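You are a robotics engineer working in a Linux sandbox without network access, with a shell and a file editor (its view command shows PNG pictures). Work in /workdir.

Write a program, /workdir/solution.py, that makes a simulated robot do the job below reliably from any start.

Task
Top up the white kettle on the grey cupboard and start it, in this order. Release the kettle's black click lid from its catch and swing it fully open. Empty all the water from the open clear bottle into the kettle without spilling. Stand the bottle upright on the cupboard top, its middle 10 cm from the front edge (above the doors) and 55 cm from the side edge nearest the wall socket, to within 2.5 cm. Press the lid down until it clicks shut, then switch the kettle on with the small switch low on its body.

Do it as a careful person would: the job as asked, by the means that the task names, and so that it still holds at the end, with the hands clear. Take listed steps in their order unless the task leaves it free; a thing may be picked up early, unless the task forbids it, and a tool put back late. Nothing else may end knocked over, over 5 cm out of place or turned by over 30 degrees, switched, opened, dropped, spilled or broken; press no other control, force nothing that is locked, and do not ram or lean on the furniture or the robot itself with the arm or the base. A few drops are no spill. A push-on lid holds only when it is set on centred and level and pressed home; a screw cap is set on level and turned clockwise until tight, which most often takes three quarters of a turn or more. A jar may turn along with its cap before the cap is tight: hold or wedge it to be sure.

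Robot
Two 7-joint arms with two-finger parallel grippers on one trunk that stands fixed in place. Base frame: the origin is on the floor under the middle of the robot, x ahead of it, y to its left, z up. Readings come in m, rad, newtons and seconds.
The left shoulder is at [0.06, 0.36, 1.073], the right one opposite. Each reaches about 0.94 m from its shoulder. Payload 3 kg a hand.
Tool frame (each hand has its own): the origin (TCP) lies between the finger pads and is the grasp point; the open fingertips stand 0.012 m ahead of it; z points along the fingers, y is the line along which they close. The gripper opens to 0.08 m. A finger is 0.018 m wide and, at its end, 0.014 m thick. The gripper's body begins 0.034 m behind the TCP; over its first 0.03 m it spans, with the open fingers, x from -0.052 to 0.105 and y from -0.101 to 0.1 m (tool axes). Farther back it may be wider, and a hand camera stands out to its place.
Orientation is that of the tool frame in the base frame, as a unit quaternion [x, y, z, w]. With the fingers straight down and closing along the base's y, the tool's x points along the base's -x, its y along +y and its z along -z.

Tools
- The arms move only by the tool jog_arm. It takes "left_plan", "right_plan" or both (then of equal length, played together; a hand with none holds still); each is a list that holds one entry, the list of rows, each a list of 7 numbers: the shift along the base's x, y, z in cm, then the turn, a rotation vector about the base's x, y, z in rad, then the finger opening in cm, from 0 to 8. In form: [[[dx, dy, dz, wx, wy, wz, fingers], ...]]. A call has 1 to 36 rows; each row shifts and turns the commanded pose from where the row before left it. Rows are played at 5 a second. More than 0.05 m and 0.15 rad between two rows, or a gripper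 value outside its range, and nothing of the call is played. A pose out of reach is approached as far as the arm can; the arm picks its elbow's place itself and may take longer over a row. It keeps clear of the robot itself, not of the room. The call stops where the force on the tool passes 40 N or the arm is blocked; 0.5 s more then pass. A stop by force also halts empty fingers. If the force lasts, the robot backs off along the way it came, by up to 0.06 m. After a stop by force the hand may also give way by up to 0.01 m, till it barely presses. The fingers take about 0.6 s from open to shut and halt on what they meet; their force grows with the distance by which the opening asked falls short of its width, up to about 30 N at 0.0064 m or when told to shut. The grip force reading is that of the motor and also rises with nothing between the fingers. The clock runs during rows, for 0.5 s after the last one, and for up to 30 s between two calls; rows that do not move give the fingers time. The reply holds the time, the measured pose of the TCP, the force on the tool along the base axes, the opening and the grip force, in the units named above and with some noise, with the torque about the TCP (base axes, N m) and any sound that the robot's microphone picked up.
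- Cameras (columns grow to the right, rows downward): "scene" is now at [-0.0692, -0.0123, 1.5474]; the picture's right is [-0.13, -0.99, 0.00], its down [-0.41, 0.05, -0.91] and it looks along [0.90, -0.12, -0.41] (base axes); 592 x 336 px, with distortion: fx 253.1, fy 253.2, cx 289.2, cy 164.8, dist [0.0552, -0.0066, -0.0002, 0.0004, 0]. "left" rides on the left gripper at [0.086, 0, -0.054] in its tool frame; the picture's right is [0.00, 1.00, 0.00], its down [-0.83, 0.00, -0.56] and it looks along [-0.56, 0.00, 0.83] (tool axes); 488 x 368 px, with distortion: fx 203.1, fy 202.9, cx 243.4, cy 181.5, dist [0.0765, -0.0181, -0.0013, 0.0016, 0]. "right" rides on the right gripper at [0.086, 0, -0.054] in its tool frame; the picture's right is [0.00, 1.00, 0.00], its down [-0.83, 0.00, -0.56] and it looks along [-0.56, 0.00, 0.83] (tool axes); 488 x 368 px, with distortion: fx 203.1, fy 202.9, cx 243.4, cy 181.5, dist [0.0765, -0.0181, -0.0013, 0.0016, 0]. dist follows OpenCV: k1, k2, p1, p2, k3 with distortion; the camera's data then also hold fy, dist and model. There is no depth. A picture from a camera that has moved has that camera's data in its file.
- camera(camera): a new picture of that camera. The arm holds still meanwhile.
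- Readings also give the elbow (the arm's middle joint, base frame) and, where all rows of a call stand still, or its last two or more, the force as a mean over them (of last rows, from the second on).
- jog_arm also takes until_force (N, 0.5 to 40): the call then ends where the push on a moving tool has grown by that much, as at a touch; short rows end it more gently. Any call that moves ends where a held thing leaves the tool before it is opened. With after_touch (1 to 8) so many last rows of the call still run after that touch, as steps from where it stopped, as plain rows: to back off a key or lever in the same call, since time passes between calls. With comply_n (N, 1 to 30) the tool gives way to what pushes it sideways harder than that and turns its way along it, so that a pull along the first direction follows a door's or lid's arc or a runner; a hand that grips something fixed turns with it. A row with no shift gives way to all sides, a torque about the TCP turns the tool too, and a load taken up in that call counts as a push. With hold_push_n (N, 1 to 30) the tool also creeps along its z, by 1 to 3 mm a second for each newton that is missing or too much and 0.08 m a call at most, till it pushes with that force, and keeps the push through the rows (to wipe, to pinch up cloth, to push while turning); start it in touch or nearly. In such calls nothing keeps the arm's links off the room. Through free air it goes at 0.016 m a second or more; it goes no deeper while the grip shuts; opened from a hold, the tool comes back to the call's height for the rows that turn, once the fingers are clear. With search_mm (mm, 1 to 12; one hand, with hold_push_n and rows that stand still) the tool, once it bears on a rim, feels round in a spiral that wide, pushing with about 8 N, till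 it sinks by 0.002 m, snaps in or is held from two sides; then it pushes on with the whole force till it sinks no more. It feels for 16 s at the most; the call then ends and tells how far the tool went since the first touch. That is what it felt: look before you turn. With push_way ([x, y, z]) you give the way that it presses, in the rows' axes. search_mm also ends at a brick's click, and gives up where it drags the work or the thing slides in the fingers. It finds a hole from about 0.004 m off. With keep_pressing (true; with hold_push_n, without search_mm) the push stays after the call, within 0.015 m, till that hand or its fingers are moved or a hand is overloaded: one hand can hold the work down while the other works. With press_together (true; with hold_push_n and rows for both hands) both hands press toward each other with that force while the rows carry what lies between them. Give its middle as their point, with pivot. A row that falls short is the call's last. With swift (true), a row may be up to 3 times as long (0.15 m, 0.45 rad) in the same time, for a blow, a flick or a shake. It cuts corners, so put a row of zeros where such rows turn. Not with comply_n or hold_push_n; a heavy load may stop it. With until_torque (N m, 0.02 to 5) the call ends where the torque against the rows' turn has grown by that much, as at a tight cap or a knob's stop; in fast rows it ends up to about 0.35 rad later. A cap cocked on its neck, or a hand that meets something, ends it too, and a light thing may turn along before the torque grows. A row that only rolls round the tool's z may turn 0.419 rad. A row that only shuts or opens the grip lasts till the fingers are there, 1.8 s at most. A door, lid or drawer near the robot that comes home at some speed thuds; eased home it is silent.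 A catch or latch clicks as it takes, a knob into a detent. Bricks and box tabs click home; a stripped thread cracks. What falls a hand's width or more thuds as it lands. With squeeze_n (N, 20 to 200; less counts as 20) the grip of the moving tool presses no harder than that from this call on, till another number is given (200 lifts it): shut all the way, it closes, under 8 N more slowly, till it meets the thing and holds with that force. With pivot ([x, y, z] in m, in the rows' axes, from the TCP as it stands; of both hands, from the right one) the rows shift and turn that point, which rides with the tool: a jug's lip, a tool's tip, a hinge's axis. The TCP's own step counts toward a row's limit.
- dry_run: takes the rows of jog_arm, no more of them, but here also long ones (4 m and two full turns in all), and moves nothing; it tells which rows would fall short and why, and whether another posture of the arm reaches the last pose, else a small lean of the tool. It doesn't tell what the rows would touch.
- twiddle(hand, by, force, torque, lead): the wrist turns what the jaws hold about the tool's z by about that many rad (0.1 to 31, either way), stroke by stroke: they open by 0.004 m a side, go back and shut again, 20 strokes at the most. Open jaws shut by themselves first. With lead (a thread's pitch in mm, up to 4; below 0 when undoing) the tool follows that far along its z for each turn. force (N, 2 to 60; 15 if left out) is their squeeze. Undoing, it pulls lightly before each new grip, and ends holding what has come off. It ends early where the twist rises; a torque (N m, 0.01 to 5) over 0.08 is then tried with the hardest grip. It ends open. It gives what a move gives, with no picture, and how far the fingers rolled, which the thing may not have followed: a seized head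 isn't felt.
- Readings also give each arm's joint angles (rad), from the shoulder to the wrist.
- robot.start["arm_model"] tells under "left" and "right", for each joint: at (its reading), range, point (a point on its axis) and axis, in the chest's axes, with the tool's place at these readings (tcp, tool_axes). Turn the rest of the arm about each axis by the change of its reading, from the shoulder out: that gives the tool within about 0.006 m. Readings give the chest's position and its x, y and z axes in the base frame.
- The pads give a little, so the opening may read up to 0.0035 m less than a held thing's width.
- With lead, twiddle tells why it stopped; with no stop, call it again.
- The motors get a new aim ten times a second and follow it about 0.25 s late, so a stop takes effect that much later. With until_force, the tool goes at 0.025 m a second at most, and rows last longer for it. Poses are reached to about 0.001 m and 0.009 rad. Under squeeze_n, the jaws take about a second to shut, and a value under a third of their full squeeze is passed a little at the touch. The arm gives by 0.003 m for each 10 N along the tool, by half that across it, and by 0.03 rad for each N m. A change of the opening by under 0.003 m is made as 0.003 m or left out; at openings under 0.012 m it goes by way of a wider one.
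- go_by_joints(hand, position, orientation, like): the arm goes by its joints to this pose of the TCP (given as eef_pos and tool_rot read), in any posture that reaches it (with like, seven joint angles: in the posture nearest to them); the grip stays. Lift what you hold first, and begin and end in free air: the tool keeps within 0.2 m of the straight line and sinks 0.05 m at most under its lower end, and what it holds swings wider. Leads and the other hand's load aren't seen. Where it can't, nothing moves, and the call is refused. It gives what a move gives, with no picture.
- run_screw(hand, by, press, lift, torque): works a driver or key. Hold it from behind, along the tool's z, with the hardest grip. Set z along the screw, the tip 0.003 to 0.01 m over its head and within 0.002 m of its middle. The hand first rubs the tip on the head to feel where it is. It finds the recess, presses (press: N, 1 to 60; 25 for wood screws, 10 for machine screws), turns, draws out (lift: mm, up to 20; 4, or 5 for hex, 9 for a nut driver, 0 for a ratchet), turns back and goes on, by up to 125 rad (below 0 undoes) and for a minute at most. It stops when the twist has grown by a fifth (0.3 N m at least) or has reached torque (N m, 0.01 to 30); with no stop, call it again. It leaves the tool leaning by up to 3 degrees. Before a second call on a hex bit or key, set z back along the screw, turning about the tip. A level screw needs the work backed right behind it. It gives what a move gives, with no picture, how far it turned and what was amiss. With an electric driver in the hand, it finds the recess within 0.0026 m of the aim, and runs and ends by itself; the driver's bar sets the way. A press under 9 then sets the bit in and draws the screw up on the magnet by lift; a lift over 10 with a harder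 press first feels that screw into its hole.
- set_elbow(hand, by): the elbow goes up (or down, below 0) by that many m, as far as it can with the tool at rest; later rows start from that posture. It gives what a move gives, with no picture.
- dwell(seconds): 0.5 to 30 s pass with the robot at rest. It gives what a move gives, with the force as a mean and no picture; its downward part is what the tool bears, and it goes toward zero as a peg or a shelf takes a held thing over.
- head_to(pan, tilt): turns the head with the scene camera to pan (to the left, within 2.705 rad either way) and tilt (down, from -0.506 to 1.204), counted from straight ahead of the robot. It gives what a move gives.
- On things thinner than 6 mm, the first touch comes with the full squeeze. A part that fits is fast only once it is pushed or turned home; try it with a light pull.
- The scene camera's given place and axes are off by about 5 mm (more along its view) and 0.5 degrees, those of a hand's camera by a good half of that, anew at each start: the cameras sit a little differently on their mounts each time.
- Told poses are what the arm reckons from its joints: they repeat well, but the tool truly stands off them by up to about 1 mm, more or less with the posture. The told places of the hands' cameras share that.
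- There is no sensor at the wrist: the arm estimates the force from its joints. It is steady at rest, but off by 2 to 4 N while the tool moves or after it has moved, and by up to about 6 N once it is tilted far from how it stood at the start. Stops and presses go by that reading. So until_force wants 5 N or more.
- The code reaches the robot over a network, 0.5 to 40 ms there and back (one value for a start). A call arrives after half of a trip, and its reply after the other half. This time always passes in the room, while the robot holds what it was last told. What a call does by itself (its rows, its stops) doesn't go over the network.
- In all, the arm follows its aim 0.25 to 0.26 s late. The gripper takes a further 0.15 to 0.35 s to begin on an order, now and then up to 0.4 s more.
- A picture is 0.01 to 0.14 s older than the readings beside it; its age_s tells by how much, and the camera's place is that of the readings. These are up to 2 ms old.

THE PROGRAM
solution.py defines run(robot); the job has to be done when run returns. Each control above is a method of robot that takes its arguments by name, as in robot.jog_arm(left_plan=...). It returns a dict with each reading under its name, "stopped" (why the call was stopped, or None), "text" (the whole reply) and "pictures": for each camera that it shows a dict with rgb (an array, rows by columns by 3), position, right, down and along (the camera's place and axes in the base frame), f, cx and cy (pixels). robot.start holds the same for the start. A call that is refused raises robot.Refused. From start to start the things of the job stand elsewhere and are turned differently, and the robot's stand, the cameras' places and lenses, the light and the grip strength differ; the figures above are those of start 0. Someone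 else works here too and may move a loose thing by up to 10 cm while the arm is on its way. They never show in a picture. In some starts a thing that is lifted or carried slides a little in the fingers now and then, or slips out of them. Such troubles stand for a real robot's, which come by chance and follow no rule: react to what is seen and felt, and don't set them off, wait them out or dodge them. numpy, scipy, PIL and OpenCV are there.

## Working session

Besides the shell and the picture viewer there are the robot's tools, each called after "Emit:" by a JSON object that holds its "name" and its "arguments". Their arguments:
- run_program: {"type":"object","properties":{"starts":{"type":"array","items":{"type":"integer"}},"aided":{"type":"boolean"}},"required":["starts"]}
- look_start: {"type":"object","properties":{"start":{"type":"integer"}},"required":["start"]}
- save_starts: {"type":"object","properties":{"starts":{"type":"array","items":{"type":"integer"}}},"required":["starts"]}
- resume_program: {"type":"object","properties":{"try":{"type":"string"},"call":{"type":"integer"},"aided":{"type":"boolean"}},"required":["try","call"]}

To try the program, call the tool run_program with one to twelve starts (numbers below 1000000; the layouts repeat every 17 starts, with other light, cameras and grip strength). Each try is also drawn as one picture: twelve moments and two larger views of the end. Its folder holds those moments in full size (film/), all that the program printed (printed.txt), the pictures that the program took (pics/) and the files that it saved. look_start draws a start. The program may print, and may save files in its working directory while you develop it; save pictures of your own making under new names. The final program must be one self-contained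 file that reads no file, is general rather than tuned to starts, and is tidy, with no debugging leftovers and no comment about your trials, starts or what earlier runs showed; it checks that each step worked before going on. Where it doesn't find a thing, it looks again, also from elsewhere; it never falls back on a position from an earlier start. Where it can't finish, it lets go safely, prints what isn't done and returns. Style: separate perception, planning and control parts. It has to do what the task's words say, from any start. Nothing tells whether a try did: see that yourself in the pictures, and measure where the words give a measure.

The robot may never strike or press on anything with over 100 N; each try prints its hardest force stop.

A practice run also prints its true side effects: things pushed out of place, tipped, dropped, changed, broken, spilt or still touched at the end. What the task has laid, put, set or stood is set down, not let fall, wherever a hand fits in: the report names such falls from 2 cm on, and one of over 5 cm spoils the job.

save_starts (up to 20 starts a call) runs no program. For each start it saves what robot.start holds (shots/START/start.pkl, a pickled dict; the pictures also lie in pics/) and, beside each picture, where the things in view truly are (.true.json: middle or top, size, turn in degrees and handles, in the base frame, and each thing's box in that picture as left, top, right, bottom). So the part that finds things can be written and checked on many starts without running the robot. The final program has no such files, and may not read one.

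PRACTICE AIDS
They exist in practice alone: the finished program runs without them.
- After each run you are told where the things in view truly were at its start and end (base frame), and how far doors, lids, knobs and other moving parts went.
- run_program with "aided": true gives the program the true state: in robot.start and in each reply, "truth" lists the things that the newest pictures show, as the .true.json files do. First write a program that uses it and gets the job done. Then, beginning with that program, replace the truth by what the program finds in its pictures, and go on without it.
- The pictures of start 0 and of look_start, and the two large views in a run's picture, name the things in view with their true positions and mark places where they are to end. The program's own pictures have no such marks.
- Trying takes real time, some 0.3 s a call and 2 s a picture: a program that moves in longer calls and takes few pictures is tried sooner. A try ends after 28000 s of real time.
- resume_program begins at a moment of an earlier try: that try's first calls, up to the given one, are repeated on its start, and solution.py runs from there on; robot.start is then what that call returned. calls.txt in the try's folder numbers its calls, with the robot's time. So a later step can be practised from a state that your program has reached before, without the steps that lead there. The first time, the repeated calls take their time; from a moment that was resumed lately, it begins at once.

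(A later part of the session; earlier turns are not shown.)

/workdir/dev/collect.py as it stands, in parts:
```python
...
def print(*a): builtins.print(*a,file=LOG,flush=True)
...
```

```bash
cd /workdir; cat dev/p1.py
```

```text
"""Top up the kettle from the bottle and switch it on.

The right hand works the kettle's lid and switch and lends its camera while the left hand
carries the bottle. Lengths are in metres and angles in degrees; poses are 4 x 4 matrices
in the robot's base frame.
"""
import cv2
import numpy as np
from scipy.ndimage import map_coordinates
from scipy.spatial.transform import Rotation

# ======================================================================================
# Geometry
# ======================================================================================

UP = np.array([0.0, 0.0, 1.0])


def pose(position=(0, 0, 0), rotation=np.eye(3)):
    matrix = np.eye(4)
    matrix[:3, :3], matrix[:3, 3] = rotation, position
    return matrix


def turn(axis, angle):
    return Rotation.from_rotvec(np.asarray(axis, float) * np.radians(angle)).as_matrix()


def about(point, axis, angle):
    """The motion that turns things round an axis through a point."""
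    rotation = turn(axis, angle)
    return pose(point - rotation @ point, rotation)


def apply(frame, points):
    return np.asarray(points, float) @ frame[:3, :3].T + frame[:3, 3]


def local(frame, points):
    return (np.asarray(points, float) - frame[:3, 3]) @ frame[:3, :3]


def bearing(vector):
    return np.degrees(np.arctan2(vector[..., 1], vector[..., 0]))


def polar(radius, angle, height=0.0):
    angle = np.radians(angle)
    return np.stack(np.broadcast_arrays(radius * np.cos(angle), radius * np.sin(angle), height), -1)


def circles(*rings, count=36):
    """Points on level circles round the z axis, each given as (radius, height)."""
    return np.vstack([polar(r, np.arange(count) * 360 / count, z) for r, z in rings])


def grid(xs, ys, zs):
    return np.stack(np.meshgrid(xs, ys, zs, indexing="ij"), -1).reshape(-1, 3)


def rod(start, end, radius):
    latitudes = np.radians(np.arange(-75, 76, 30))
    ball = circles(*zip(radius * np.cos(latitudes), radius * np.sin(latitudes)), count=12)
    return np.vstack([ball + start, ball + end])


# ======================================================================================
# Shapes, each in the frame of its own thing
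# ======================================================================================

# The hand, in the tool frame. A pad's y counts outward from its gripping face.
FULL_OPENING = 0.08
CAMERA_MOUNT = pose((0.086, 0, -0.054), turn((0, 1, 0), -34.23) @ turn(UP, 90))
PAD = np.array([(9, 9.4, 9.8), (9, -1.3, 9.7), (-5, -0.1, 11.7), (-9, 0.6, 10.9),
                (-9, 0.3, -4.8), (-9, 8.6, -5), (9, 9.5, -4.3)]) / 1000
FINGER = grid((-0.012, 0.012), (-0.003, 0.017), (-0.007, 0.013))
KNUCKLE = grid((-0.012, 0.012), (0.015, 0.05), (-0.036,))
HAND = np.vstack([
    grid(np.linspace(-0.034, 0.032, 7), np.linspace(-0.104, 0.104, 21), np.linspace(-0.13, -0.034, 6)),
    grid((0.064, 0.085, 0.106), (-0.021, 0, 0.021), (-0.08, -0.057, -0.034)),
    grid((-0.009, 0.009), (-0.055, 0.055), (-0.034, -0.011, 0.012))])

# The kettle: the origin lies on the cupboard top under its middle, x points to the spout.
RIM_HEIGHT = 0.212
HINGE, HINGE_AXIS, LID_OPEN = np.array([-0.062, 0, 0.215]), np.array([0.0, -1, 0]), 82.0
KNOB = np.array([0.013, 0, 0.240])
KNOB_WIDTH = 0.023
SWITCH_BEARING, SWITCH_RADIUS, SWITCH_HEIGHT = 120.0, 0.1185, 0.042
HANDLE = np.array([(-72, 0, 50), (-109, 0, 59), (-127, 0, 78.5), (-122, 0, 178),
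                   (-104, 0, 195), (-62, 0, 193.5)]) / 1000
BODY = circles((0.079, 0.0315), (0.063, 0.2))
BASE = circles((0.09, 0), (0.09, 0.0205))
PADDLE = grid((0.095, 0.125), (-0.012, 0.012), (0.032, 0.041)) @ turn(UP, SWITCH_BEARING).T
BLACK_PARTS = [BASE, PADDLE] + [rod(a, b, 0.0115) for a, b in zip(HANDLE, HANDLE[1:])]
LID_PARTS = [
    np.minimum(circles((0.0545, 0.2085), (0.0587, 0.212), (0.0587, 0.2163), (0.04, 0.2222)),
               (0.0416, 1, 1)),
    circles((0.0117, 0.2336), (0.0117, 0.2392), (0.0097, 0.2413), count=16) + (0.0125, 0, 0),
    circles((0.0057, 0.22), (0.0057, 0.2336), count=8) + (0.0125, 0, 0)]

# The bottle: the origin lies in the middle of its foot. A yellow ring sits under its mouth.
BOTTLE_RADIUS, BOTTLE_HEIGHT, MOUTH_RADIUS = 0.032, 0.213, 0.0125
BOTTLE_PROFILE = [(BOTTLE_RADIUS, 0), (BOTTLE_RADIUS, 0.13), (0.014, 0.19), (0.0135, BOTTLE_HEIGHT)]
RING_RADIUS, RING_HEIGHT = 0.0153, 0.2
RING = circles((RING_RADIUS, RING_HEIGHT - 0.002), (RING_RADIUS, RING_HEIGHT + 0.002))


# ======================================================================================
# Perception
# ======================================================================================

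class Picture:
    """A picture with its camera's geometry. For a hand's camera, opening places the fingers."""

    def __init__(self, data, opening=None, mount_error=np.eye(4)):
        self.rgb = np.asarray(data["rgb"], np.float32)
        self.grey = self.rgb.mean(axis=2)
        self.focal = np.array([data["f"], data.get("fy", data["f"])])
        self.centre = np.array([data["cx"], data["cy"]])
        self.distortion = np.array(data.get("dist", np.zeros(5)), float)
        told = pose(data["position"], np.column_stack([data["right"], data["down"], data["along"]]))
        self.pose = told @ mount_error
        self.position = self.pose[:3, 3]
        self.tool, self.opening = told @ np.linalg.inv(CAMERA_MOUNT), opening

        balanced = self.rgb / np.median(self.rgb / (self.grey[..., None] + 1), axis=(0, 1))
        red, green, blue = np.moveaxis(balanced, 2, 0)
        self.yellow = 255 * (np.minimum(red, green) - blue) / (red + green + 20)

    def flatten(self, points):
        """Where a lens without distortion would show the points, in focal lengths."""
        points = local(self.pose, points)
        return np.clip(points[..., :2] / np.maximum(points[..., 2:], 0.005), -50, 50)

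    def project(self, points):
        x, y = np.moveaxis(np.clip(self.flatten(points), -1.6, 1.6), -1, 0)
        k1, k2, p1, p2, k3 = self.distortion
        r = x * x + y * y
        scale = 1 + r * (k1 + r * (k2 + r * k3))
        return self.centre + self.focal * np.stack(
            [x * scale + 2 * p1 * x * y + p2 * (r + 2 * x * x),
             y * scale + 2 * p2 * x * y + p1 * (r + 2 * y * y)], -1)

    def covered(self, pixels, solids):
        """Which pixels show one of these convex solids."""
        mask = np.zeros(self.grey.shape, np.uint8)
        for points in solids:
            cv2.fillConvexPoly(mask, cv2.convexHull(self.project(points).round().astype(np.int32)), 1)
        return sample(mask, pixels, order=0) > 0

    def shows(self, pixels):
        """Which pixels lie in the picture and are not hidden by the camera's own hand."""
        within = np.all((pixels >= 2) & (pixels <= np.array(self.grey.shape[::-1]) - 3), axis=-1)
        if self.opening is None:
            return within
        finger = np.vstack([FINGER, KNUCKLE]) + (0, self.opening / 2, 0)
        return within & ~self.covered(pixels, [apply(self.tool, finger * (1, s, 1)) for s in (-1, 1)])


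def sample(layer, pixels, order=1):
    return map_coordinates(layer, [pixels[..., 1], pixels[..., 0]], order=order, mode="nearest")


# ---- Fitting shapes to outlines ------------------------------------------------------

def outline(picture, corners):
    """Points along a convex solid's outline, as blends of its corners, and their normals."""
    flat = picture.flatten(corners) * picture.focal
    first = cv2.convexHull(flat.astype(np.float32), returnPoints=False).ravel()
    second = np.roll(first, -1)
    sides = flat[second] - flat[first]
    lengths = np.linalg.norm(sides, axis=1) + 1e-9
    ends = np.cumsum(lengths)
    count = int(np.clip(ends[-1] / 4, 16, 150))
    along = (np.arange(count) + 0.5) * ends[-1] / count
    side = np.searchsorted(ends, along)
    share = (ends[side] - along) / lengths[side]
    blend = np.zeros((count, len(corners)))
    blend[np.arange(count), first[side]] = share
    blend[np.arange(count), second[side]] += 1 - share
    return blend, sides[side, ::-1] * (1, -1) / lengths[side, None]


def nearest_rise(layer, pixels, normals, reach, least=8.0):
    """How far along each normal the layer steps up, and whether it does so at all."""
    steps = np.arange(-reach - 1.5, reach + 1.6, 0.5)
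    line = pixels[:, None] + steps[:, None] * normals[:, None]
    across = (normals[:, ::-1] * (1, -1))[:, None]
    profile = np.mean([sample(layer, line + k * across) for k in (-1, 0, 1)], axis=0)
    rise, steps = profile[:, 4:] - profile[:, :-4], steps[2:-2]
    middle = rise[:, 1:-1]
    peaks = (middle >= rise[:, :-2]) & (middle > rise[:, 2:]) & (middle > least)
    merit = peaks * np.sqrt(np.abs(middle)) * np.exp(-0.5 * (steps[1:-1] / reach) ** 2)
    best = merit.argmax(axis=1) + 1
    a, b, c = (rise[np.arange(len(best)), best + k] for k in (-1, 0, 1))
    return steps[best] + 0.25 * (a - c) / np.minimum(a - 2 * b + c, -1e-6), peaks.any(axis=1)


def fit_outlines(model, pictures, guess, spread, reaches):
    """Adjust a model's values till its outlines lie on edges in the pictures.

    The spread says how far each value may be from the guess, the reaches how many pixels
    to search in each round. Returns the values and the share of the outlines that was met.
    """
    guess, spread = np.array(guess, float), np.array(spread, float)
    values, edges, sought = guess.copy(), [], 0

    def misses(trial):
        solids = model.solids(trial)
        return np.concatenate([np.sum((picture.project(blend @ solids[part]) - seen) * normals, axis=1)
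                               for picture, part, blend, normals, seen in edges])

    for reach in reaches:
        solids, edges, sought = model.solids(values), [], 0
        for picture in pictures:
            for part, corners in enumerate(solids):
                blend, normals = outline(picture, corners)
                pixels = picture.project(blend @ corners)
                beside = pixels + 2.5 * normals
                use = picture.shows(beside) & model.bare(picture, values, part, blend @ corners, beside)
                offsets, found = nearest_rise(model.layer(picture, part), pixels, normals, reach)
                seen = pixels + offsets[:, None] * normals
                sought += use.sum()
                use &= found
                edges.append((picture, part, blend[use], normals[use], seen[use]))
        for _ in range(3):
            miss = misses(values)
            slope = np.array([(misses(values + step) - miss) * 100 for step in np.diag(spread / 100)])
            weighted = slope / (1 + (miss / (0.3 * reach)) ** 2) / (0.5 + 0.3 * reach) ** 2
            values += spread * np.linalg.solve(weighted @ slope.T + np.eye(len(values)),
                                               (guess - values) / spread - weighted @ miss)
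    return values, np.sum(np.abs(misses(values)) < 1.2) / max(sought, model.fewest_points)


# ---- The hands' cameras --------------------------------------------------------------

class PadModel:
    """A hand's dark finger pads. Values: the shift and the turn of its camera on the mount."""
    fewest_points = 60

    def __init__(self, picture, opening):
        self.camera, self.pad = picture.pose, PAD + (0, opening / 2, 0)

    @staticmethod
    def mount_error(values):
        return pose(values[:3], Rotation.from_rotvec(values[3:]).as_matrix())

    def solids(self, values):
        tool = self.camera @ np.linalg.inv(CAMERA_MOUNT @ self.mount_error(values))
        return [apply(tool, self.pad * (1, side, 1)) for side in (-1, 1)]

    def layer(self, picture, part):
        return picture.grey

    def bare(self, picture, values, part, points, beside):
        return True


def measure_mount(data, opening):
    """How a hand's camera sits on its mount, from where it sees the pads; and how surely."""
    picture = Picture(data)
    model, spread = PadModel(picture, opening), [0.004] * 3 + [0.003] * 3
    values, met = max((fit_outlines(model, [picture], [*shift, 0, 0, 0], spread, (8, 5, 3, 2))
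                       for shift in grid((-0.004, 0, 0.004), (-0.004, 0, 0.004), (0,))),
                      key=lambda fit: fit[1])
    return model.mount_error(values), met


# ---- The kettle ----------------------------------------------------------------------

class Kettle:
    """Where the kettle stands and how far its lid is open."""

    def __init__(self, values):
        self.values = np.array(values, float)
        self.foot, self.lid_angle = self.values[:3], self.values[4]
        self.frame = pose(self.foot, turn(UP, self.values[3]))
        self.rim = self.foot + RIM_HEIGHT * UP

    def lid_frame(self, angle):
        return self.frame @ about(HINGE, HINGE_AXIS, angle)

    def solids(self):
        lid = self.lid_frame(self.lid_angle)
        return ([apply(self.frame, part) for part in [BODY] + BLACK_PARTS]
                + [apply(lid, part) for part in LID_PARTS])

    def hides(self, points, eye):
        """Which points lie behind the kettle's body, seen from the eye."""
        toward = (eye - points) / np.linalg.norm(eye - points, axis=1, keepdims=True)
        way = points[:, None] + np.linspace(0.002, 0.2, 25)[:, None] * toward[:, None] - self.foot
        radius = np.interp(way[..., 2], (0.023, RIM_HEIGHT), (0.08, 0.062), left=0, right=0)
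        return np.any(np.hypot(way[..., 0], way[..., 1]) < radius, axis=1)


class KettleModel:
    """The kettle's white body and its black parts. Values: x, y, z, heading, lid angle."""
    fewest_points = 80

    def solids(self, values):
        return Kettle(values).solids()

    def layer(self, picture, part):
        return picture.grey if part else -picture.grey

    def bare(self, picture, values, part, points, beside):
        kettle = Kettle(values)
        if part == 0:
            return points[:, 2] < kettle.foot[2] + 0.12
        others = [solid for i, solid in enumerate(kettle.solids()) if i not in (0, part)]
        return ~picture.covered(beside, others) & ~kettle.hides(points, picture.position)


def kettle_likeness(picture, spots):
    """How much each spot looks like the foot of a white body between a black base and lid."""
    shade = np.log(cv2.GaussianBlur(picture.grey, (0, 0), 1) + 8)
    facing = bearing(picture.position - spots)[:, None]

    def tone(radius, height, angles):
        pixels = picture.project(spots[:, None] + polar(radius, facing + angles, height))
        return sample(shade, pixels, order=0).mean(axis=1)

    body = (tone(0.075, 0.07, (-50, 0, 50)) + tone(0.067, 0.17, (-50, 0, 50))) / 2
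    base = tone(0.085, 0.02, (-70, -35, 0, 35, 70))
    lid = tone(0.04, 0.218, (0, 72, 144, 216, 288))
    top = tone(0.115, 0, (-50, 0, 50))
    contrast = np.minimum(body - lid, np.minimum(body, top + 0.3) - base)
    return np.maximum(contrast, 0) * picture.shows(picture.project(spots + 0.06 * UP))


def kettle_heading(pictures, foot):
    """The heading at which the kettle's handle falls on the darkest pixels."""
    line = np.linspace(HANDLE[1:-2], HANDLE[2:-1], 4).reshape(-1, 3)
    headings, darkness = np.arange(0, 360, 6), []
    for heading in headings:
        kettle = Kettle([*foot, heading, 0])
        points = apply(kettle.frame, line)
        darkness.append(sum(np.sum(
            ~kettle.hides(points, picture.position)
            * (0.7 - sample(picture.grey, picture.project(points)) / np.mean(picture.grey)).clip(-0.2))
            for picture in pictures))
    return headings[np.argmax(darkness)]


def find_kettle(pictures, lid_angle=0.0):
    """Search the space before the robot for the kettle; None if it isn't seen."""
    spots = grid(np.arange(0.4, 1.15, 0.016), np.arange(-0.7, 0.7, 0.016), np.arange(0.68, 1.05, 0.016))
    likeness, fits = sum(kettle_likeness(picture, spots) for picture in pictures), []
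    for _ in range(3):
        foot = spots[likeness.argmax()]
        likeness[np.linalg.norm(spots - foot, axis=1) < 0.05] = 0
        guess = [*foot, kettle_heading(pictures, foot), lid_angle]
        fits.append(fit_outlines(KettleModel(), pictures, guess, (0.02, 0.02, 0.02, 10, 1), (8, 5, 3, 2)))
    values, met = max(fits, key=lambda fit: fit[1])
    return Kettle(values) if met > 0.35 else None


def lid_stands_up(picture, kettle):
    """Whether the picture is black where the open lid would be."""
    lid = apply(kettle.lid_frame(LID_OPEN), circles((0.015, 0.215), (0.035, 0.215), count=12))
    body = kettle.foot + polar(0.07, bearing(picture.position - kettle.foot) + np.arange(-50, 51, 10), 0.13)
    pixels, white = picture.project(lid), np.median(sample(picture.grey, picture.project(body)))
    return np.mean(picture.shows(pixels) & (sample(picture.grey, pixels) < 0.6 * white)) > 0.45


def track_kettle(picture, kettle, doubt):
    """Refit a kettle whose place is known to within doubt; None if it isn't there."""
    distance = np.linalg.norm(kettle.rim - picture.position)
    reach = max(4, round(1.5 * doubt * picture.focal[0] / distance))
    spread, reaches = (doubt, doubt, doubt, 400 * doubt, 3), (reach, reach, reach // 2 + 1, 3, 2)
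    shut, *raised = (fit_outlines(KettleModel(), [picture], [*kettle.values[:4], angle], spread, reaches)
                     for angle in (0, LID_OPEN - 8, LID_OPEN))
    values, met = max(raised, key=lambda fit: fit[1])
    if not lid_stands_up(picture, Kettle(values)):
        values, met = shut
    return Kettle(values) if met > 0.55 else None
```

```bash
cd /workdir; cat dev/p1b.py dev/p2.py dev/wrap.py dev/build.sh
```

```text
def lamp_lit(picture, kettle):
    """Whether the lamp on the black switch paddle shines."""
    patch = grid(np.linspace(0.102, 0.12, 19), np.linspace(-0.007, 0.007, 15), (0.033,))
    pixels = picture.project(apply(kettle.frame, patch @ turn(UP, SWITCH_BEARING).T))
    tones = sample(picture.grey, pixels)
    return picture.shows(pixels).all() and tones.max() > np.median(tones) + 70


# ---- The cupboard top ----------------------------------------------------------------
# Its frame has x pointing away from the front edge and y along that edge to the left.

def rectified(picture, frame, xs, ys, solids=()):
    """The colours on a level plane at these x (rows) and y (columns), and which are in view."""
    pixels = picture.project(apply(frame, grid(xs, ys, (0,)))).reshape(len(xs), len(ys), 2)
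    colours = np.stack([sample(picture.rgb[..., c], pixels) for c in range(3)], -1)
    return colours, picture.shows(pixels) & ~picture.covered(pixels, solids)


def find_front_edge(picture, kettle):
    """A frame on the thin dark gap between the top and the doors, in front of the kettle."""
    xs, ys = np.arange(-0.35, -0.09, 0.001), np.arange(-0.15, 0.6, 0.01)
    best, found = 0.03, None
    for heading in np.arange(-30, 30.1, 0.5):
        frame = pose(kettle.foot, turn(UP, heading))
        colours, seen = rectified(picture, frame, xs, ys)
        shade = np.log(colours.mean(axis=2) + 8)
        groove = (np.minimum(shade[:-12], shade[12:]) - shade[6:-6]).clip(-0.1, 0.4)
        seen = seen[:-12] & seen[12:]
        depth = np.sum(groove * seen, axis=1) / np.maximum(seen.sum(axis=1), len(ys) / 2)
        if depth.max() > best:
            best, found = depth.max(), frame @ pose((xs[6 + depth.argmax()], 0, 0))
    return found


def find_side_edge(picture, frame, kettle):
    """Slide a frame on the front edge to the corner at the kettle's end of the cupboard.

    The kettle hangs on a short cord, so this is the end of the wall socket. Also returns the
    sign of y toward the other end.
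    """
    middle, xs = local(frame, kettle.foot)[1], np.arange(0.03, 0.35, 0.005)
    best, found = 0.04, None
    for inward in (1, -1):
        ys = middle - inward * np.arange(0.1, 0.35, 0.001)
        colours, seen = rectified(picture, frame, xs, ys, kettle.solids())
        shade = np.log(cv2.blur(colours, (3, 3)) + 8)
        steps = np.linalg.norm(shade[:, 6:] - shade[:, :-6], axis=2)
        seen = seen[:, 6:] & seen[:, :-6]
        for y, step, usable in zip(ys[3:-3], steps.T, seen.T):
            strength = np.percentile(step[usable], 20) if usable.sum() >= 25 else 0
            if strength > best:
                best, found = strength, (frame @ pose((0, y, 0)), inward)
    return found


def find_clutter(picture, spot, bottle):
    """Points round a spot on the top where something other than the bottle lies."""
    xs = np.arange(-0.06, 0.061, 0.002)
    colours, seen = rectified(picture, pose(spot), xs, xs, [circles((0.04, -0.005), (0.04, 0.22)) + bottle])
    if seen.mean() < 0.2:
        return np.empty((0, 3))
    shade = np.log(colours + 8)
    odd = np.linalg.norm(shade - np.median(shade[seen], axis=0), axis=2) > 0.35
    return spot + grid(xs, xs, (0,))[(odd & seen).ravel()]


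# ---- The bottle ----------------------------------------------------------------------

class RingModel:
    """The near half of the bottle's yellow ring. Values: where its foot is in a frame."""
    fewest_points = 8

    def __init__(self, frame):
        self.frame = frame

    def solids(self, values):
        return [apply(self.frame, RING + values)]

    def layer(self, picture, part):
        return -picture.yellow

    def bare(self, picture, values, part, points, beside):
        toward = polar(1, bearing(local(self.frame, picture.position) - values))
        return (local(self.frame, points) - values) @ toward > -0.3 * RING_RADIUS


def ring_likeness(picture, frame, feet):
    """How well a bottle's ring fits the picture for each place of its foot in the frame."""
    eye = local(frame, picture.position) - feet - RING_HEIGHT * UP
    margin = 0.0015 + 1.5 * np.linalg.norm(eye, axis=1, keepdims=True) / picture.focal[0]

    def tones(radius, angles, rise):
        points = feet[:, None] + polar(radius, bearing(eye)[:, None] + angles, RING_HEIGHT + rise)
        pixels = picture.project(apply(frame, points))
        return sample(picture.yellow, pixels).clip(0, 50) * picture.shows(pixels)

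    ring = tones(RING_RADIUS - 0.001, np.linspace(-80, 80, 7), 0)
    ends = tones(RING_RADIUS + margin, (-90, 90), 0)
    under = tones(RING_RADIUS + 0.004, (-40, 0, 40), -0.008)
    return (ring.mean(axis=1) + ring.min(axis=1)) / 2 - np.c_[ends, under].max(axis=1)


def find_ring(pictures, frame, feet, spread):
    """The bottle's foot in a frame with z along the bottle; None if its ring isn't seen."""
    likeness = np.array([ring_likeness(picture, frame, feet) for picture in pictures])
    best = likeness.clip(0).sum(axis=0).argmax()
    pictures = [picture for picture, like in zip(pictures, likeness[:, best]) if like > 12]
    if not pictures:
        return None
    foot, met = fit_outlines(RingModel(frame), pictures, feet[best], spread, (6, 4, 3, 2))
    return foot if met > 0.6 else None


def find_standing_bottle(pictures, middle, extent):
    """The foot of the bottle where it stands upright, within extent of a point on the top."""
    offsets = np.arange(-extent, extent, 0.0025)
    feet = middle + grid(offsets, offsets, (-0.002, 0, 0.002))
    foot = find_ring(pictures, pose(), feet, (0.01, 0.01, 0.0015))
    return None if foot is None else np.array([*foot[:2], middle[2]])


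def find_slide(picture, expected):
    """How far a held bottle has slid along its axis from its expected pose, if it is seen."""
    sideways = np.arange(-0.008, 0.0081, 0.002)
    feet = grid(sideways, sideways, np.arange(-0.06, 0.03, 0.001))
    foot = find_ring([picture], expected, feet, (0.003, 0.003, 0.01))
    if foot is None:
        return None
    eye = local(expected, picture.position) - RING_HEIGHT * UP
    sight = foot - eye
    return eye[2] - sight[2] * (eye[:2] @ sight[:2]) / (sight[:2] @ sight[:2])


# ======================================================================================
# Planning
# ======================================================================================

GOAL_FROM_FRONT, GOAL_FROM_SIDE = 0.10, 0.55
LEFT_SHOULDER = np.array([0.06, 0.36, 1.073])
LEFT_POSTURE = [0.44, -0.35, 0.15, 2.45, -1.96, 0.93, -0.9]  # leaves the wrist room to pour
RIGHT_POSTURE = [0.07, -0.31, 0.15, 1.53, 0.05, 1.92, 0.23]  # keeps the elbow above the top
CARRY_HEIGHT = 0.12  # of the bottle's foot above the top
POUR_HEADING = 8.0
POUR_STAGES = (25, 55, 65, 75, 85, 95, 105, 115, 125)  # tilts at which the pour is checked


def aim(heading, pitch, roll=0.0):
    """A tool orientation with the fingers pitched down. At roll 0 the camera is on top."""
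    level = np.array([[0.0, 0, 1], [0, -1, 0], [1, 0, 0]])
    return turn(UP, heading) @ turn((0, 1, 0), pitch) @ level @ turn(UP, roll)


BOTTLE_IN_HAND = pose((-0.08, 0, 0.003), aim(0, 0).T)


def shifted(tool, shift):
    return pose(shift) @ tool


def backed(tool, distance, rise=0.0):
    """The tool drawn back along its fingers and raised."""
    return pose(rise * UP) @ tool @ pose((0, 0, -distance))


def drawn_clear(tool, kettle):
    """The tool drawn back along its fingers, then lifted above everything on the top."""
    back = backed(tool, 0.06)
    return [back, backed(back, 0.04, max(0, kettle.rim[2] + 0.15 - back[2, 3]))]


def gap(start, end):
    """The shift and the rotation vector (rad) from one pose to another."""
    return end[:3, 3] - start[:3, 3], Rotation.from_matrix(end[:3, :3] @ start[:3, :3].T).as_rotvec()


def steps_along(way, longest, widest):
    """Cut a way through poses into shifts and turns (rad) no greater than these."""
    steps = []
    for start, end in zip(way, way[1:]):
        shift, rotation = gap(start, end)
        count = 1 + int(max(np.linalg.norm(shift) / longest, np.linalg.norm(rotation) / widest))
        steps += [(shift / count, rotation / count)] * count
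    return steps


# ---- Where to look from --------------------------------------------------------------

def viewpoint(camera_position, rotation):
    return pose(camera_position - rotation @ CAMERA_MOUNT[:3, 3], rotation)


def search_view(aside):
    """The right hand high up, looking over the space before the robot."""
    return pose((0.45, aside - 0.25, 1.4), aim(0, 90, 180))


def kettle_view(kettle):
    return viewpoint(kettle.rim + (-0.22, -0.03, 0.15), aim(8, 70, 180))


def pour_view(kettle):
    """The right hand out of the left one's way, seeing the kettle and the top beside it."""
    return viewpoint(kettle.rim + (-0.25, -0.13, 0.15), aim(42, 58, 180))


def top_view(kettle):
    """The left hand looking down on the top beside the kettle and on its front edge."""
    return viewpoint(kettle.foot + (-0.28, 0.35, 0.48), aim(8, 18))


# ---- The lid and the switch ----------------------------------------------------------

def knob_grip(kettle):
    return kettle.lid_frame(kettle.lid_angle) @ pose(KNOB, aim(-110, 52, 180))


def way_round_lid(tool, target):
    """From one pose near the lid to another, passing it on the robot's side."""
    return [shifted(end, (-0.06, 0, 0.025)) for end in (tool, target)] + [target]


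def lid_swing(kettle, tool, by):
    """The way of a tool that holds the knob while the lid opens by this angle."""
    hinge, axis = apply(kettle.frame, HINGE), kettle.frame[:3, :3] @ HINGE_AXIS
    return [about(hinge, axis, angle) @ tool for angle in np.linspace(0, by, 2 + int(abs(by) / 4))[1:]]


def over_switch(kettle, rise, away=0.0):
    """Shut fingers above the switch paddle, and that far farther out from the body."""
    tip = polar(SWITCH_RADIUS + away, SWITCH_BEARING, SWITCH_HEIGHT + 0.015 + rise)
    return kettle.frame @ pose(tip, aim(SWITCH_BEARING - 180, 60, 180))


# ---- The bottle ----------------------------------------------------------------------

def bottle_grip(foot, held=BOTTLE_IN_HAND):
    """The level tool round an upright bottle, at a heading that suits the left arm."""
    return pose(foot, turn(UP, bearing(foot - LEFT_SHOULDER) + 29)) @ np.linalg.inv(held)


def free_spot(goal, clutter):
    """The place within a few millimetres of the goal that is clearest of other things."""
    spots = goal + np.vstack([np.zeros(3), circles((0.004, 0), (0.008, 0), count=16)])
    distances = np.linalg.norm(spots[:, None] - clutter, axis=2)
    overlap = (BOTTLE_RADIUS + 0.004 - distances).clip(0).sum(axis=1)
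    return spots[np.argmin(overlap + 2 * np.linalg.norm(spots - goal, axis=1))]


def load_points(held):
    """Points all over the hand and the bottle in it, in the tool frame."""
    heights = np.linspace(0, BOTTLE_HEIGHT, 28)
    radii = np.interp(heights, *np.transpose(BOTTLE_PROFILE)[::-1])
    return np.vstack([apply(held, circles(*zip(radii, heights), count=16)), HAND])


def pour_pose(kettle, held, tilt):
    """The tool with the bottle's lip over the kettle's opening, as low as clears the rim."""
    rotation = aim(POUR_HEADING, 0, tilt)
    lip = apply(held, (0, 0, BOTTLE_HEIGHT)) + (0, MOUTH_RADIUS, 0)
    short_of_middle = polar(np.interp(tilt, (80, 115), (0.028, 0.018)), POUR_HEADING + 90)
    tool = pose(kettle.rim + short_of_middle - rotation @ lip, rotation)
    points = local(kettle.frame, apply(tool, load_points(held)))
    rim_radius = np.interp(np.abs(bearing(points)), (0, 40), (0.081, 0.066))
    beside = (np.hypot(points[:, 0], points[:, 1]) - rim_radius - 0.012).clip(0)
    return shifted(tool, UP * max(0.022, np.max(RIM_HEIGHT + 0.015 - points[:, 2] - 8 * beside)))


def pour_way(kettle, held, start, end, step):
    """The way from one tilt to another, in steps of about this angle."""
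    tilts = np.linspace(start, end, 2 + int(abs(end - start) / step))[1:]
    return [pour_pose(kettle, held, tilt) for tilt in tilts]


def way_to_kettle(kettle, held):
    """From upright beside the kettle to the first tilt above it."""
    first = pour_pose(kettle, held, POUR_STAGES[0])
    upright = pose(first[:3, 3] + (-0.04, 0.1, -0.03), aim(POUR_HEADING, 0))
    return [upright, shifted(first, (-0.01, 0.06, 0)), first]


# ---- dev logging
import sys, time
LOG = open('log.txt', 'w')
np.set_printoptions(precision=4, suppress=True, linewidth=200)
def log(*a): print(*a, file=LOG, flush=True)
def caller():
    f, names = sys._getframe(2), []
    while f and len(names) < 4:
        if f.f_code.co_name not in ('jog', 'move', 'w', 'read', 'run', '_run', '__init__'): names.append(f.f_code.co_name)
        if f.f_code.co_name in ('run',): break
        f = f.f_back
    return '<'.join(names[:3])
_read = Hand.read
def read(self, l):
    _read(self, l); h = self.side
    log(caller(), 't', l['t'], h[0], l[h+'_eef_pos'], 'F', l[h+'_force'], 'w', l[h+'_width'], l[h+'_grip_force'], 'q', np.round(l[h+'_joint angles'], 1).tolist(), (l['stopped'] or '')[:40], 'CLICK' if self.clicked else '')
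Hand.read = read
_move = Hand.move
def move(self, *way, **k):
    try: _move(self, *way, **k)
    finally:
        d, w = gap(self.pose, way[-1])
        if np.linalg.norm(d) > 0.003 or np.linalg.norm(w) > 0.02: log('      ARRIVAL %.1f mm %.3f' % (np.linalg.norm(d)*1e3, np.linalg.norm(w)))
Hand.move = move
MET = []
_fit = fit_outlines
def fit_outlines(*a):
    r = _fit(*a); MET.append(round(float(r[1]), 2)); return r
def spy(name, show):
    f = globals()[name]
    def w(*a, **k):
        MET.clear(); t = time.process_time(); r = f(*a, **k)
        log('   *', name, None if r is None else show(r), 'met', max(MET, default=''), '%.1fs' % (time.process_time() - t)); return r
    globals()[name] = w
for n in ('find_kettle', 'track_kettle'): spy(n, lambda k: k.values)
spy('measure_mount', lambda r: r[0][:3, 3]); spy('find_front_edge', lambda f: (f[:3, 3], bearing(f[:3, 0])))
spy('find_side_edge', lambda r: (r[0][:3, 3], r[1])); spy('find_clutter', len)
for n in ('find_standing_bottle', 'find_slide', 'lamp_lit', 'free_spot'): spy(n, lambda r: np.round(r * 1.0, 4))
_survey = Job.survey
def survey(self): _survey(self); log('   * GOAL', self.goal)
Job.survey = survey
#!/bin/sh
cd /workdir && cat dev/p1.py dev/p1b.py dev/p2.py dev/p3.py $@ > solution.py && python -c "import ast;ast.parse(open('solution.py').read())" && wc -l solution.py
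```

```bash
cd /workdir; cat runs/016_start38/calls.txt | cut -c1-170 | sed -n 1,200p
```

```text
1 1.4 s jog_arm
2 2.2 s go_by_joints
3 3.3 s head_to
4 3.3 s camera
5 3.4 s camera
6 3.5 s camera
7 8.3 s jog_arm
8 8.3 s camera
9 12.0 s go_by_joints
10 13.1 s jog_arm
11 14.3 s jog_arm
12 14.3 s camera
13 15.1 s camera
14 17.9 s jog_arm
15 17.9 s camera
16 19.8 s jog_arm
17 21.9 s jog_arm
18 26.9 s jog_arm
19 28.6 s jog_arm
20 29.8 s jog_arm
21 31.5 s jog_arm
22 31.5 s camera
23 36.6 s jog_arm
24 37.7 s jog_arm
25 37.7 s camera
26 37.8 s camera
27 41.0 s jog_arm
28 41.0 s camera
29 42.6 s jog_arm
30 42.6 s camera
31 44.0 s jog_arm
32 44.0 s camera
33 46.0 s jog_arm
34 47.8 s jog_arm
35 49.5 s jog_arm
36 49.5 s camera
37 51.4 s jog_arm
38 51.5 s camera
39 52.7 s jog_arm
40 53.9 s jog_arm
41 55.1 s jog_arm
42 56.1 s jog_arm
43 58.2 s jog_arm
44 60.8 s jog_arm
45 60.8 s camera
46 60.8 s camera
47 64.6 s jog_arm
48 64.6 s camera
49 66.0 s jog_arm
50 66.0 s camera
51 67.4 s jog_arm
52 67.4 s camera
53 69.3 s jog_arm
54 71.0 s jog_arm
55 72.7 s jog_arm
56 72.8 s camera
57 72.8 s camera
58 75.9 s jog_arm
59 75.9 s camera
60 80.0 s jog_arm
61 80.0 s camera
62 80.1 s camera
63 87.4 s jog_arm
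64 87.4 s camera
65 87.5 s camera
66 93.6 s jog_arm
67 93.6 s camera
68 93.7 s camera
69 99.2 s jog_arm
70 99.2 s camera
71 99.3 s camera
72 103.9 s jog_arm
73 104.0 s camera
74 104.0 s camera
75 108.7 s jog_arm
76 108.7 s camera
77 108.8 s camera
78 113.5 s jog_arm
79 113.5 s camera
80 113.6 s camera
81 118.3 s jog_arm
82 118.3 s camera
83 118.4 s camera
84 123.1 s jog_arm
85 125.6 s dwell
86 128.1 s dwell
87 135.1 s jog_arm
88 138.4 s jog_arm
89 144.4 s jog_arm
90 144.4 s camera
91 145.7 s jog_arm
92 147.0 s jog_arm
93 148.2 s jog_arm
94 149.4 s jog_arm
95 151.5 s jog_arm
96 153.8 s jog_arm
97 153.9 s camera
98 153.9 s camera
99 157.1 s jog_arm
100 159.6 s jog_arm
101 164.3 s go_by_joints
102 165.4 s head_to
103 165.4 s camera
104 165.5 s camera
105 165.5 s camera
106 169.9 s jog_arm
107 169.9 s camera
108 174.7 s jog_arm
109 174.7 s camera
110 176.7 s jog_arm
111 178.4 s jog_arm
112 182.7 s jog_arm
113 184.2 s jog_arm
114 185.7 s jog_arm
115 187.5 s jog_arm
116 187.5 s camera
117 190.1 s jog_arm
118 190.1 s camera
119 192.1 s jog_arm
120 193.8 s jog_arm
121 195.3 s jog_arm
122 196.4 s jog_arm
123 198.2 s jog_arm
124 198.2 s camera
125 200.6 s jog_arm
126 200.6 s camera
127 202.5 s jog_arm
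128 204.4 s jog_arm
129 206.2 s jog_arm
130 207.1 s jog_arm
131 208.6 s jog_arm
132 208.7 s camera
133 212.4 s jog_arm
134 212.4 s camera
135 214.6 s jog_arm
136 217.8 s jog_arm
137 220.0 s jog_arm
138 220.0 s camera
139 222.0 s jog_arm
```

```bash
cd /workdir; for s in 36 37 38 39 40 50; do echo == $s; grep -E "release_bottle|lower_bottle|GOAL|free_spot|search_bottle" runs/016_start$s/log.txt | tail -14 | cut -c1-190; grep -E "find_standing" runs/016_start$s/log.txt | tail -1; done
```

```text
== 36
   * GOAL [0.7622 0.2493 0.8586]
search_bottle<pick_up_bottle<empty_bottle t 37.7 l [0.6067, 0.2517, 1.24] F [0.7, -1.3, 1.5] w 0.0799 0.1 q [0.6, -0.4, -0.3, 2.3, -1.8, 0.4, -1.3]  
   * free_spot [0.7622 0.2493 0.8586] met  0.0s
push<push_down<lower_bottle t 120.8 l [0.7594, 0.2487, 0.9424] F [1.2, -0.4, 2.5] w 0.0595 29.5 q [0.6, 0.6, -0.3, 2.0, -2.3, 1.0, -0.3] stopped in row 26 (left hand): the force 
set_fingers<release_bottle<stand_bottle t 122.1 l [0.7594, 0.2487, 0.9422] F [1.2, -0.5, 2.0] w 0.0629 1.2 q [0.6, 0.6, -0.3, 2.0, -2.3, 1.0, -0.3]  
set_fingers<release_bottle<stand_bottle t 123.4 l [0.7594, 0.2487, 0.9422] F [1.1, -0.5, 2.3] w 0.066 0.0 q [0.6, 0.6, -0.3, 2.0, -2.3, 1.0, -0.3]  
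set_fingers<release_bottle<stand_bottle t 124.6 l [0.7594, 0.2487, 0.9423] F [1.2, -0.6, 2.3] w 0.07 0.0 q [0.6, 0.6, -0.3, 2.0, -2.3, 1.0, -0.3]  
set_fingers<release_bottle<stand_bottle t 125.8 l [0.7594, 0.2487, 0.9422] F [1.1, -0.5, 2.3] w 0.0799 0.0 q [0.6, 0.6, -0.3, 2.0, -2.3, 1.0, -0.3]  
search_bottle<place_bottle t 130.4 l [0.6083, 0.2506, 1.2421] F [1.7, -0.8, 0.7] w 0.0799 0.0 q [0.5, -0.4, -0.3, 2.3, -1.8, 0.4, -1.3]  
   * find_standing_bottle [0.7623 0.2507 0.8586] met 0.79 1.4s
== 37
   * GOAL [0.7625 0.2522 0.8592]
search_bottle<pick_up_bottle<empty_bottle t 36.6 l [0.6054, 0.2541, 1.2409] F [2.5, 0.2, -1.1] w 0.08 0.1 q [0.6, -0.4, -0.4, 2.3, -1.8, 0.4, -1.3]  
   * free_spot [0.7625 0.2522 0.8592] met  0.0s
push<push_down<lower_bottle t 119.8 l [0.7598, 0.2512, 0.9396] F [6.6, -1.5, -1.1] w 0.0594 32.9 q [0.5, 0.6, -0.3, 2.0, -2.3, 1.0, -0.3] stopped in row 27 (left hand): the force 
set_fingers<release_bottle<stand_bottle t 121.1 l [0.7598, 0.2512, 0.9395] F [6.5, -1.7, -1.2] w 0.0631 2.7 q [0.5, 0.6, -0.3, 2.0, -2.3, 1.0, -0.3]  
set_fingers<release_bottle<stand_bottle t 122.3 l [0.7598, 0.2512, 0.9395] F [6.5, -1.7, -1.3] w 0.066 0.0 q [0.5, 0.6, -0.3, 2.0, -2.3, 1.0, -0.3]  
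set_fingers<release_bottle<stand_bottle t 123.5 l [0.7598, 0.2512, 0.9395] F [6.5, -1.7, -1.2] w 0.0692 0.1 q [0.5, 0.6, -0.3, 2.0, -2.3, 1.0, -0.3]  
set_fingers<release_bottle<stand_bottle t 124.7 l [0.7598, 0.2512, 0.9395] F [6.6, -1.8, -1.3] w 0.08 0.1 q [0.5, 0.6, -0.3, 2.0, -2.3, 1.0, -0.3]  
search_bottle<place_bottle t 129.1 l [0.6044, 0.2538, 1.2409] F [3.2, 0.9, -2.3] w 0.08 0.1 q [0.5, -0.4, -0.3, 2.3, -1.8, 0.4, -1.3]  
   * find_standing_bottle [0.7627 0.2525 0.8592] met 0.79 1.4s
== 38
search_bottle<pick_up_bottle<empty_bottle t 37.7 l [0.552, 0.255, 1.2408] F [-0.9, 0.2, -1.4] w 0.0801 0.1 q [0.4, -0.6, -0.2, 2.5, -1.7, 0.4, -1.4]  
push<push_down<lower_bottle t 51.4 l [0.7328, 0.178, 0.9576] F [-0.9, 1.7, -5.4] w 0.0597 41.0 q [0.4, 0.5, -0.0, 2.1, -2.4, 1.1, -0.4] stopped in row 7 (left hand): the force  
set_fingers<release_bottle<pick_up_bottle t 52.7 l [0.7328, 0.1781, 0.9579] F [-1.3, 0.6, -0.9] w 0.063 1.0 q [0.4, 0.5, -0.0, 2.1, -2.4, 1.1, -0.4]  
set_fingers<release_bottle<pick_up_bottle t 53.9 l [0.7327, 0.1781, 0.9578] F [-1.6, 1.0, -1.2] w 0.0663 0.2 q [0.4, 0.5, -0.0, 2.1, -2.4, 1.1, -0.4]  
set_fingers<release_bottle<pick_up_bottle t 55.1 l [0.7327, 0.1783, 0.9577] F [-1.6, 1.5, -0.7] w 0.0702 0.0 q [0.4, 0.5, -0.0, 2.1, -2.4, 1.1, -0.4]  
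set_fingers<release_bottle<pick_up_bottle t 56.1 l [0.7327, 0.1782, 0.9577] F [-1.3, 0.9, -0.7] w 0.0801 0.1 q [0.4, 0.5, -0.0, 2.1, -2.4, 1.1, -0.4]  
search_bottle<pick_up_bottle<empty_bottle t 60.8 l [0.5526, 0.2555, 1.241] F [-1.8, -0.1, 0.4] w 0.0801 0.1 q [0.3, -0.5, -0.1, 2.5, -1.8, 0.4, -1.3]  
   * free_spot [0.7099 0.2501 0.859 ] met  0.0s
push<push_down<lower_bottle t 144.4 l [0.7068, 0.2483, 0.939] F [-0.1, 2.4, 0.3] w 0.0582 35.5 q [0.4, 0.5, -0.1, 2.2, -2.4, 1.2, -0.3] stopped in row 27 (left hand): the force 
set_fingers<release_bottle<stand_bottle t 145.7 l [0.7068, 0.2491, 0.9391] F [0.1, 1.8, 0.1] w 0.0621 10.9 q [0.4, 0.5, -0.1, 2.2, -2.4, 1.2, -0.3]  
set_fingers<release_bottle<stand_bottle t 147.0 l [0.7068, 0.2492, 0.939] F [0.1, 1.9, -0.4] w 0.0651 0.1 q [0.4, 0.5, -0.1, 2.2, -2.4, 1.2, -0.3]  
set_fingers<release_bottle<stand_bottle t 148.2 l [0.7068, 0.2492, 0.9391] F [-0.1, 2.1, -0.1] w 0.0681 0.0 q [0.4, 0.5, -0.1, 2.2, -2.4, 1.2, -0.3]  
set_fingers<release_bottle<stand_bottle t 149.4 l [0.7068, 0.2492, 0.9391] F [0.1, 1.9, -0.2] w 0.0801 0.1 q [0.4, 0.5, -0.1, 2.2, -2.4, 1.2, -0.3]  
search_bottle<place_bottle t 153.8 l [0.5546, 0.2523, 1.2393] F [0.5, 0.2, -0.6] w 0.0801 0.1 q [0.3, -0.5, -0.1, 2.5, -1.7, 0.4, -1.3]  
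   * find_standing_bottle [0.701  0.2384 0.859 ] met 0.84 1.4s
== 39
   * GOAL [0.7105 0.3028 0.8593]
search_bottle<pick_up_bottle<empty_bottle t 37.6 l [0.5562, 0.3034, 1.2412] F [-1.3, -1.1, -0.2] w 0.0799 0.1 q [0.6, -0.6, -0.4, 2.5, -1.8, 0.4, -1.4]  
   * free_spot [0.7161 0.2972 0.8593] met  0.0s
push<push_down<lower_bottle t 120.9 l [0.7135, 0.296, 0.9399] F [-1.0, -1.7, 0.9] w 0.0586 38.4 q [0.6, 0.5, -0.3, 2.2, -2.3, 1.1, -0.2] stopped in row 28 (left hand): the force 
set_fingers<release_bottle<stand_bottle t 122.2 l [0.7126, 0.2958, 0.9399] F [-1.1, -0.9, -0.1] w 0.0619 0.9 q [0.6, 0.5, -0.3, 2.2, -2.3, 1.1, -0.2]  
set_fingers<release_bottle<stand_bottle t 123.4 l [0.7127, 0.2958, 0.9399] F [-1.1, -1.0, 0.1] w 0.0648 0.0 q [0.6, 0.5, -0.3, 2.2, -2.3, 1.1, -0.2]  
set_fingers<release_bottle<stand_bottle t 124.7 l [0.7127, 0.2958, 0.9399] F [-1.1, -1.0, 0.1] w 0.0689 0.1 q [0.6, 0.5, -0.3, 2.2, -2.3, 1.1, -0.2]  
set_fingers<release_bottle<stand_bottle t 125.6 l [0.7127, 0.2958, 0.9399] F [-1.1, -0.9, 0.2] w 0.0797 0.1 q [0.6, 0.5, -0.3, 2.2, -2.3, 1.1, -0.2]  
search_bottle<place_bottle t 130.5 l [0.5555, 0.3044, 1.2409] F [-2.3, -0.1, -0.7] w 0.0797 0.1 q [0.4, -0.6, -0.4, 2.5, -1.8, 0.4, -1.4]  
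   * find_standing_bottle [0.7214 0.2989 0.8593] met 0.79 1.4s
== 40
   * GOAL [0.7121 0.2507 0.8598]
search_bottle<pick_up_bottle<empty_bottle t 36.1 l [0.5549, 0.2514, 1.2396] F [-2.3, 2.6, 0.9] w 0.0799 0.2 q [0.4, -0.5, -0.2, 2.5, -1.7, 0.4, -1.4]  
   * free_spot [0.7121 0.2507 0.8598] met  0.0s
push<push_down<lower_bottle t 118.8 l [0.7096, 0.2505, 0.9402] F [-3.4, 3.1, 1.4] w 0.0593 20.0 q [0.4, 0.5, -0.1, 2.2, -2.4, 1.2, -0.3] stopped in row 27 (left hand): the force 
set_fingers<release_bottle<stand_bottle t 120.1 l [0.7096, 0.2505, 0.9402] F [-3.6, 3.1, 1.2] w 0.0631 0.1 q [0.4, 0.5, -0.1, 2.2, -2.4, 1.2, -0.3]  
set_fingers<release_bottle<stand_bottle t 121.3 l [0.7096, 0.2505, 0.9403] F [-3.4, 3.2, 0.9] w 0.0662 0.1 q [0.4, 0.5, -0.1, 2.2, -2.4, 1.2, -0.3]  
set_fingers<release_bottle<stand_bottle t 122.6 l [0.7097, 0.2505, 0.9403] F [-3.5, 3.3, 0.9] w 0.0691 0.1 q [0.4, 0.5, -0.1, 2.2, -2.4, 1.2, -0.3]  
set_fingers<release_bottle<stand_bottle t 123.5 l [0.7097, 0.2505, 0.9403] F [-3.5, 3.1, 1.0] w 0.0799 0.1 q [0.4, 0.5, -0.1, 2.2, -2.4, 1.2, -0.3]  
search_bottle<place_bottle t 128.1 l [0.5562, 0.2534, 1.2418] F [-3.4, 2.3, 0.4] w 0.0799 0.1 q [0.4, -0.5, -0.2, 2.5, -1.7, 0.4, -1.4]  
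   * find_standing_bottle [0.7114 0.2525 0.8598] met 0.89 1.4s
== 50
   * GOAL [0.6614 0.3004 0.8589]
search_bottle<pick_up_bottle<empty_bottle t 37.6 l [0.5027, 0.3029, 1.2404] F [1.7, -3.6, 3.0] w 0.08 0.0 q [0.4, -0.8, -0.3, 2.7, -1.7, 0.4, -1.5]  
   * free_spot [0.6614 0.3004 0.8589] met  0.0s
push<push_down<lower_bottle t 121.0 l [0.6588, 0.2992, 0.9395] F [-0.8, -4.3, 5.8] w 0.0598 26.3 q [0.5, 0.4, -0.2, 2.4, -2.4, 1.2, -0.2] stopped in row 26 (left hand): the force 
set_fingers<release_bottle<stand_bottle t 122.3 l [0.6588, 0.2992, 0.9394] F [-0.9, -4.4, 5.4] w 0.0632 0.6 q [0.5, 0.4, -0.2, 2.4, -2.4, 1.2, -0.2]  
set_fingers<release_bottle<stand_bottle t 123.5 l [0.6588, 0.2992, 0.9395] F [-0.9, -4.4, 5.7] w 0.0664 0.0 q [0.5, 0.4, -0.2, 2.4, -2.4, 1.2, -0.2]  
set_fingers<release_bottle<stand_bottle t 124.8 l [0.6588, 0.2992, 0.9394] F [-0.9, -4.3, 5.5] w 0.0703 0.0 q [0.5, 0.4, -0.2, 2.4, -2.4, 1.2, -0.2]  
set_fingers<release_bottle<stand_bottle t 125.7 l [0.6588, 0.2992, 0.9394] F [-0.8, -4.3, 5.5] w 0.08 0.1 q [0.5, 0.4, -0.2, 2.4, -2.4, 1.2, -0.2]  
search_bottle<place_bottle t 130.2 l [0.5026, 0.3006, 1.2402] F [3.3, -3.1, 1.4] w 0.08 0.0 q [0.3, -0.8, -0.2, 2.7, -1.7, 0.3, -1.5]  
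   * find_standing_bottle [0.6613 0.3002 0.8589] met 0.79 1.4s
```

```bash
cd /workdir; ls runs/016_start38 runs/016_start38/pics | head -80; cat runs/016_start38/printed.txt
```

```text
runs/016_start38:
calls.txt
film
film.png
log.txt
pics
printed.txt
solution.py

runs/016_start38/pics:
000_left.json
000_left.png
000_right.json
000_right.png
000_scene.json
000_scene.png
004_scene.json
004_scene.png
005_left.json
005_left.png
006_right.json
006_right.png
009_right.json
009_right.png
014_left.json
014_left.png
015_right.json
015_right.png
017_right.json
017_right.png
026_right.json
026_right.png
030_left.json
030_left.png
031_right.json
031_right.png
033_left.json
033_left.png
036_left.json
036_left.png
038_left.json
038_left.png
043_right.json
043_right.png
045_right.json
045_right.png
054_left.json
054_left.png
055_right.json
055_right.png
057_left.json
057_left.png
060_left.json
060_left.png
062_left.json
062_left.png
067_right.json
067_right.png
068_right.json
068_right.png
070_right.json
070_right.png
073_right.json
073_right.png
074_right.json
074_right.png
077_right.json
077_right.png
078_right.json
078_right.png
081_right.json
081_right.png
082_right.json
082_right.png
085_right.json
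085_right.png
086_right.json
086_right.png
088_right.json
088_right.png
Done: the kettle is topped up, shut and switched on, and the bottle stands at its place.
```

```bash
cd /workdir; cat > dev/exp_rel.py <<'EOF'


import json
def show(tag, r):
    h = 'left'
    print(tag, 't', r['t'], r[h+'_eef_pos'], 'F', r[h+'_force'], 'T', r[h+'_torque'], 'w', r[h+'_width'], r[h+'_grip_force'])
def where(robot):
    r = robot.camera(camera='right')
    t = r.get('truth')
    for o in (t if isinstance(t, list) else t.values()):
        if 'bottle' in json.dumps(o)[:200]:
            print('    ', json.dumps(o)[:330])
def run(robot):
    r = robot.dwell(seconds=0.5); show('start', r); where(robot)
    w = r['left_width']
    for o in (w + 0.0035, w + 0.0065, w + 0.01, 0.08):
        r = robot.jog_arm(left_plan=[[[0, 0, 0, 0, 0, 0, 100 * o]]]); show('open %.4f' % o, r); where(robot)
EOF
dev/build.sh dev/exp_rel.py
```

```text
1076 solution.py
```

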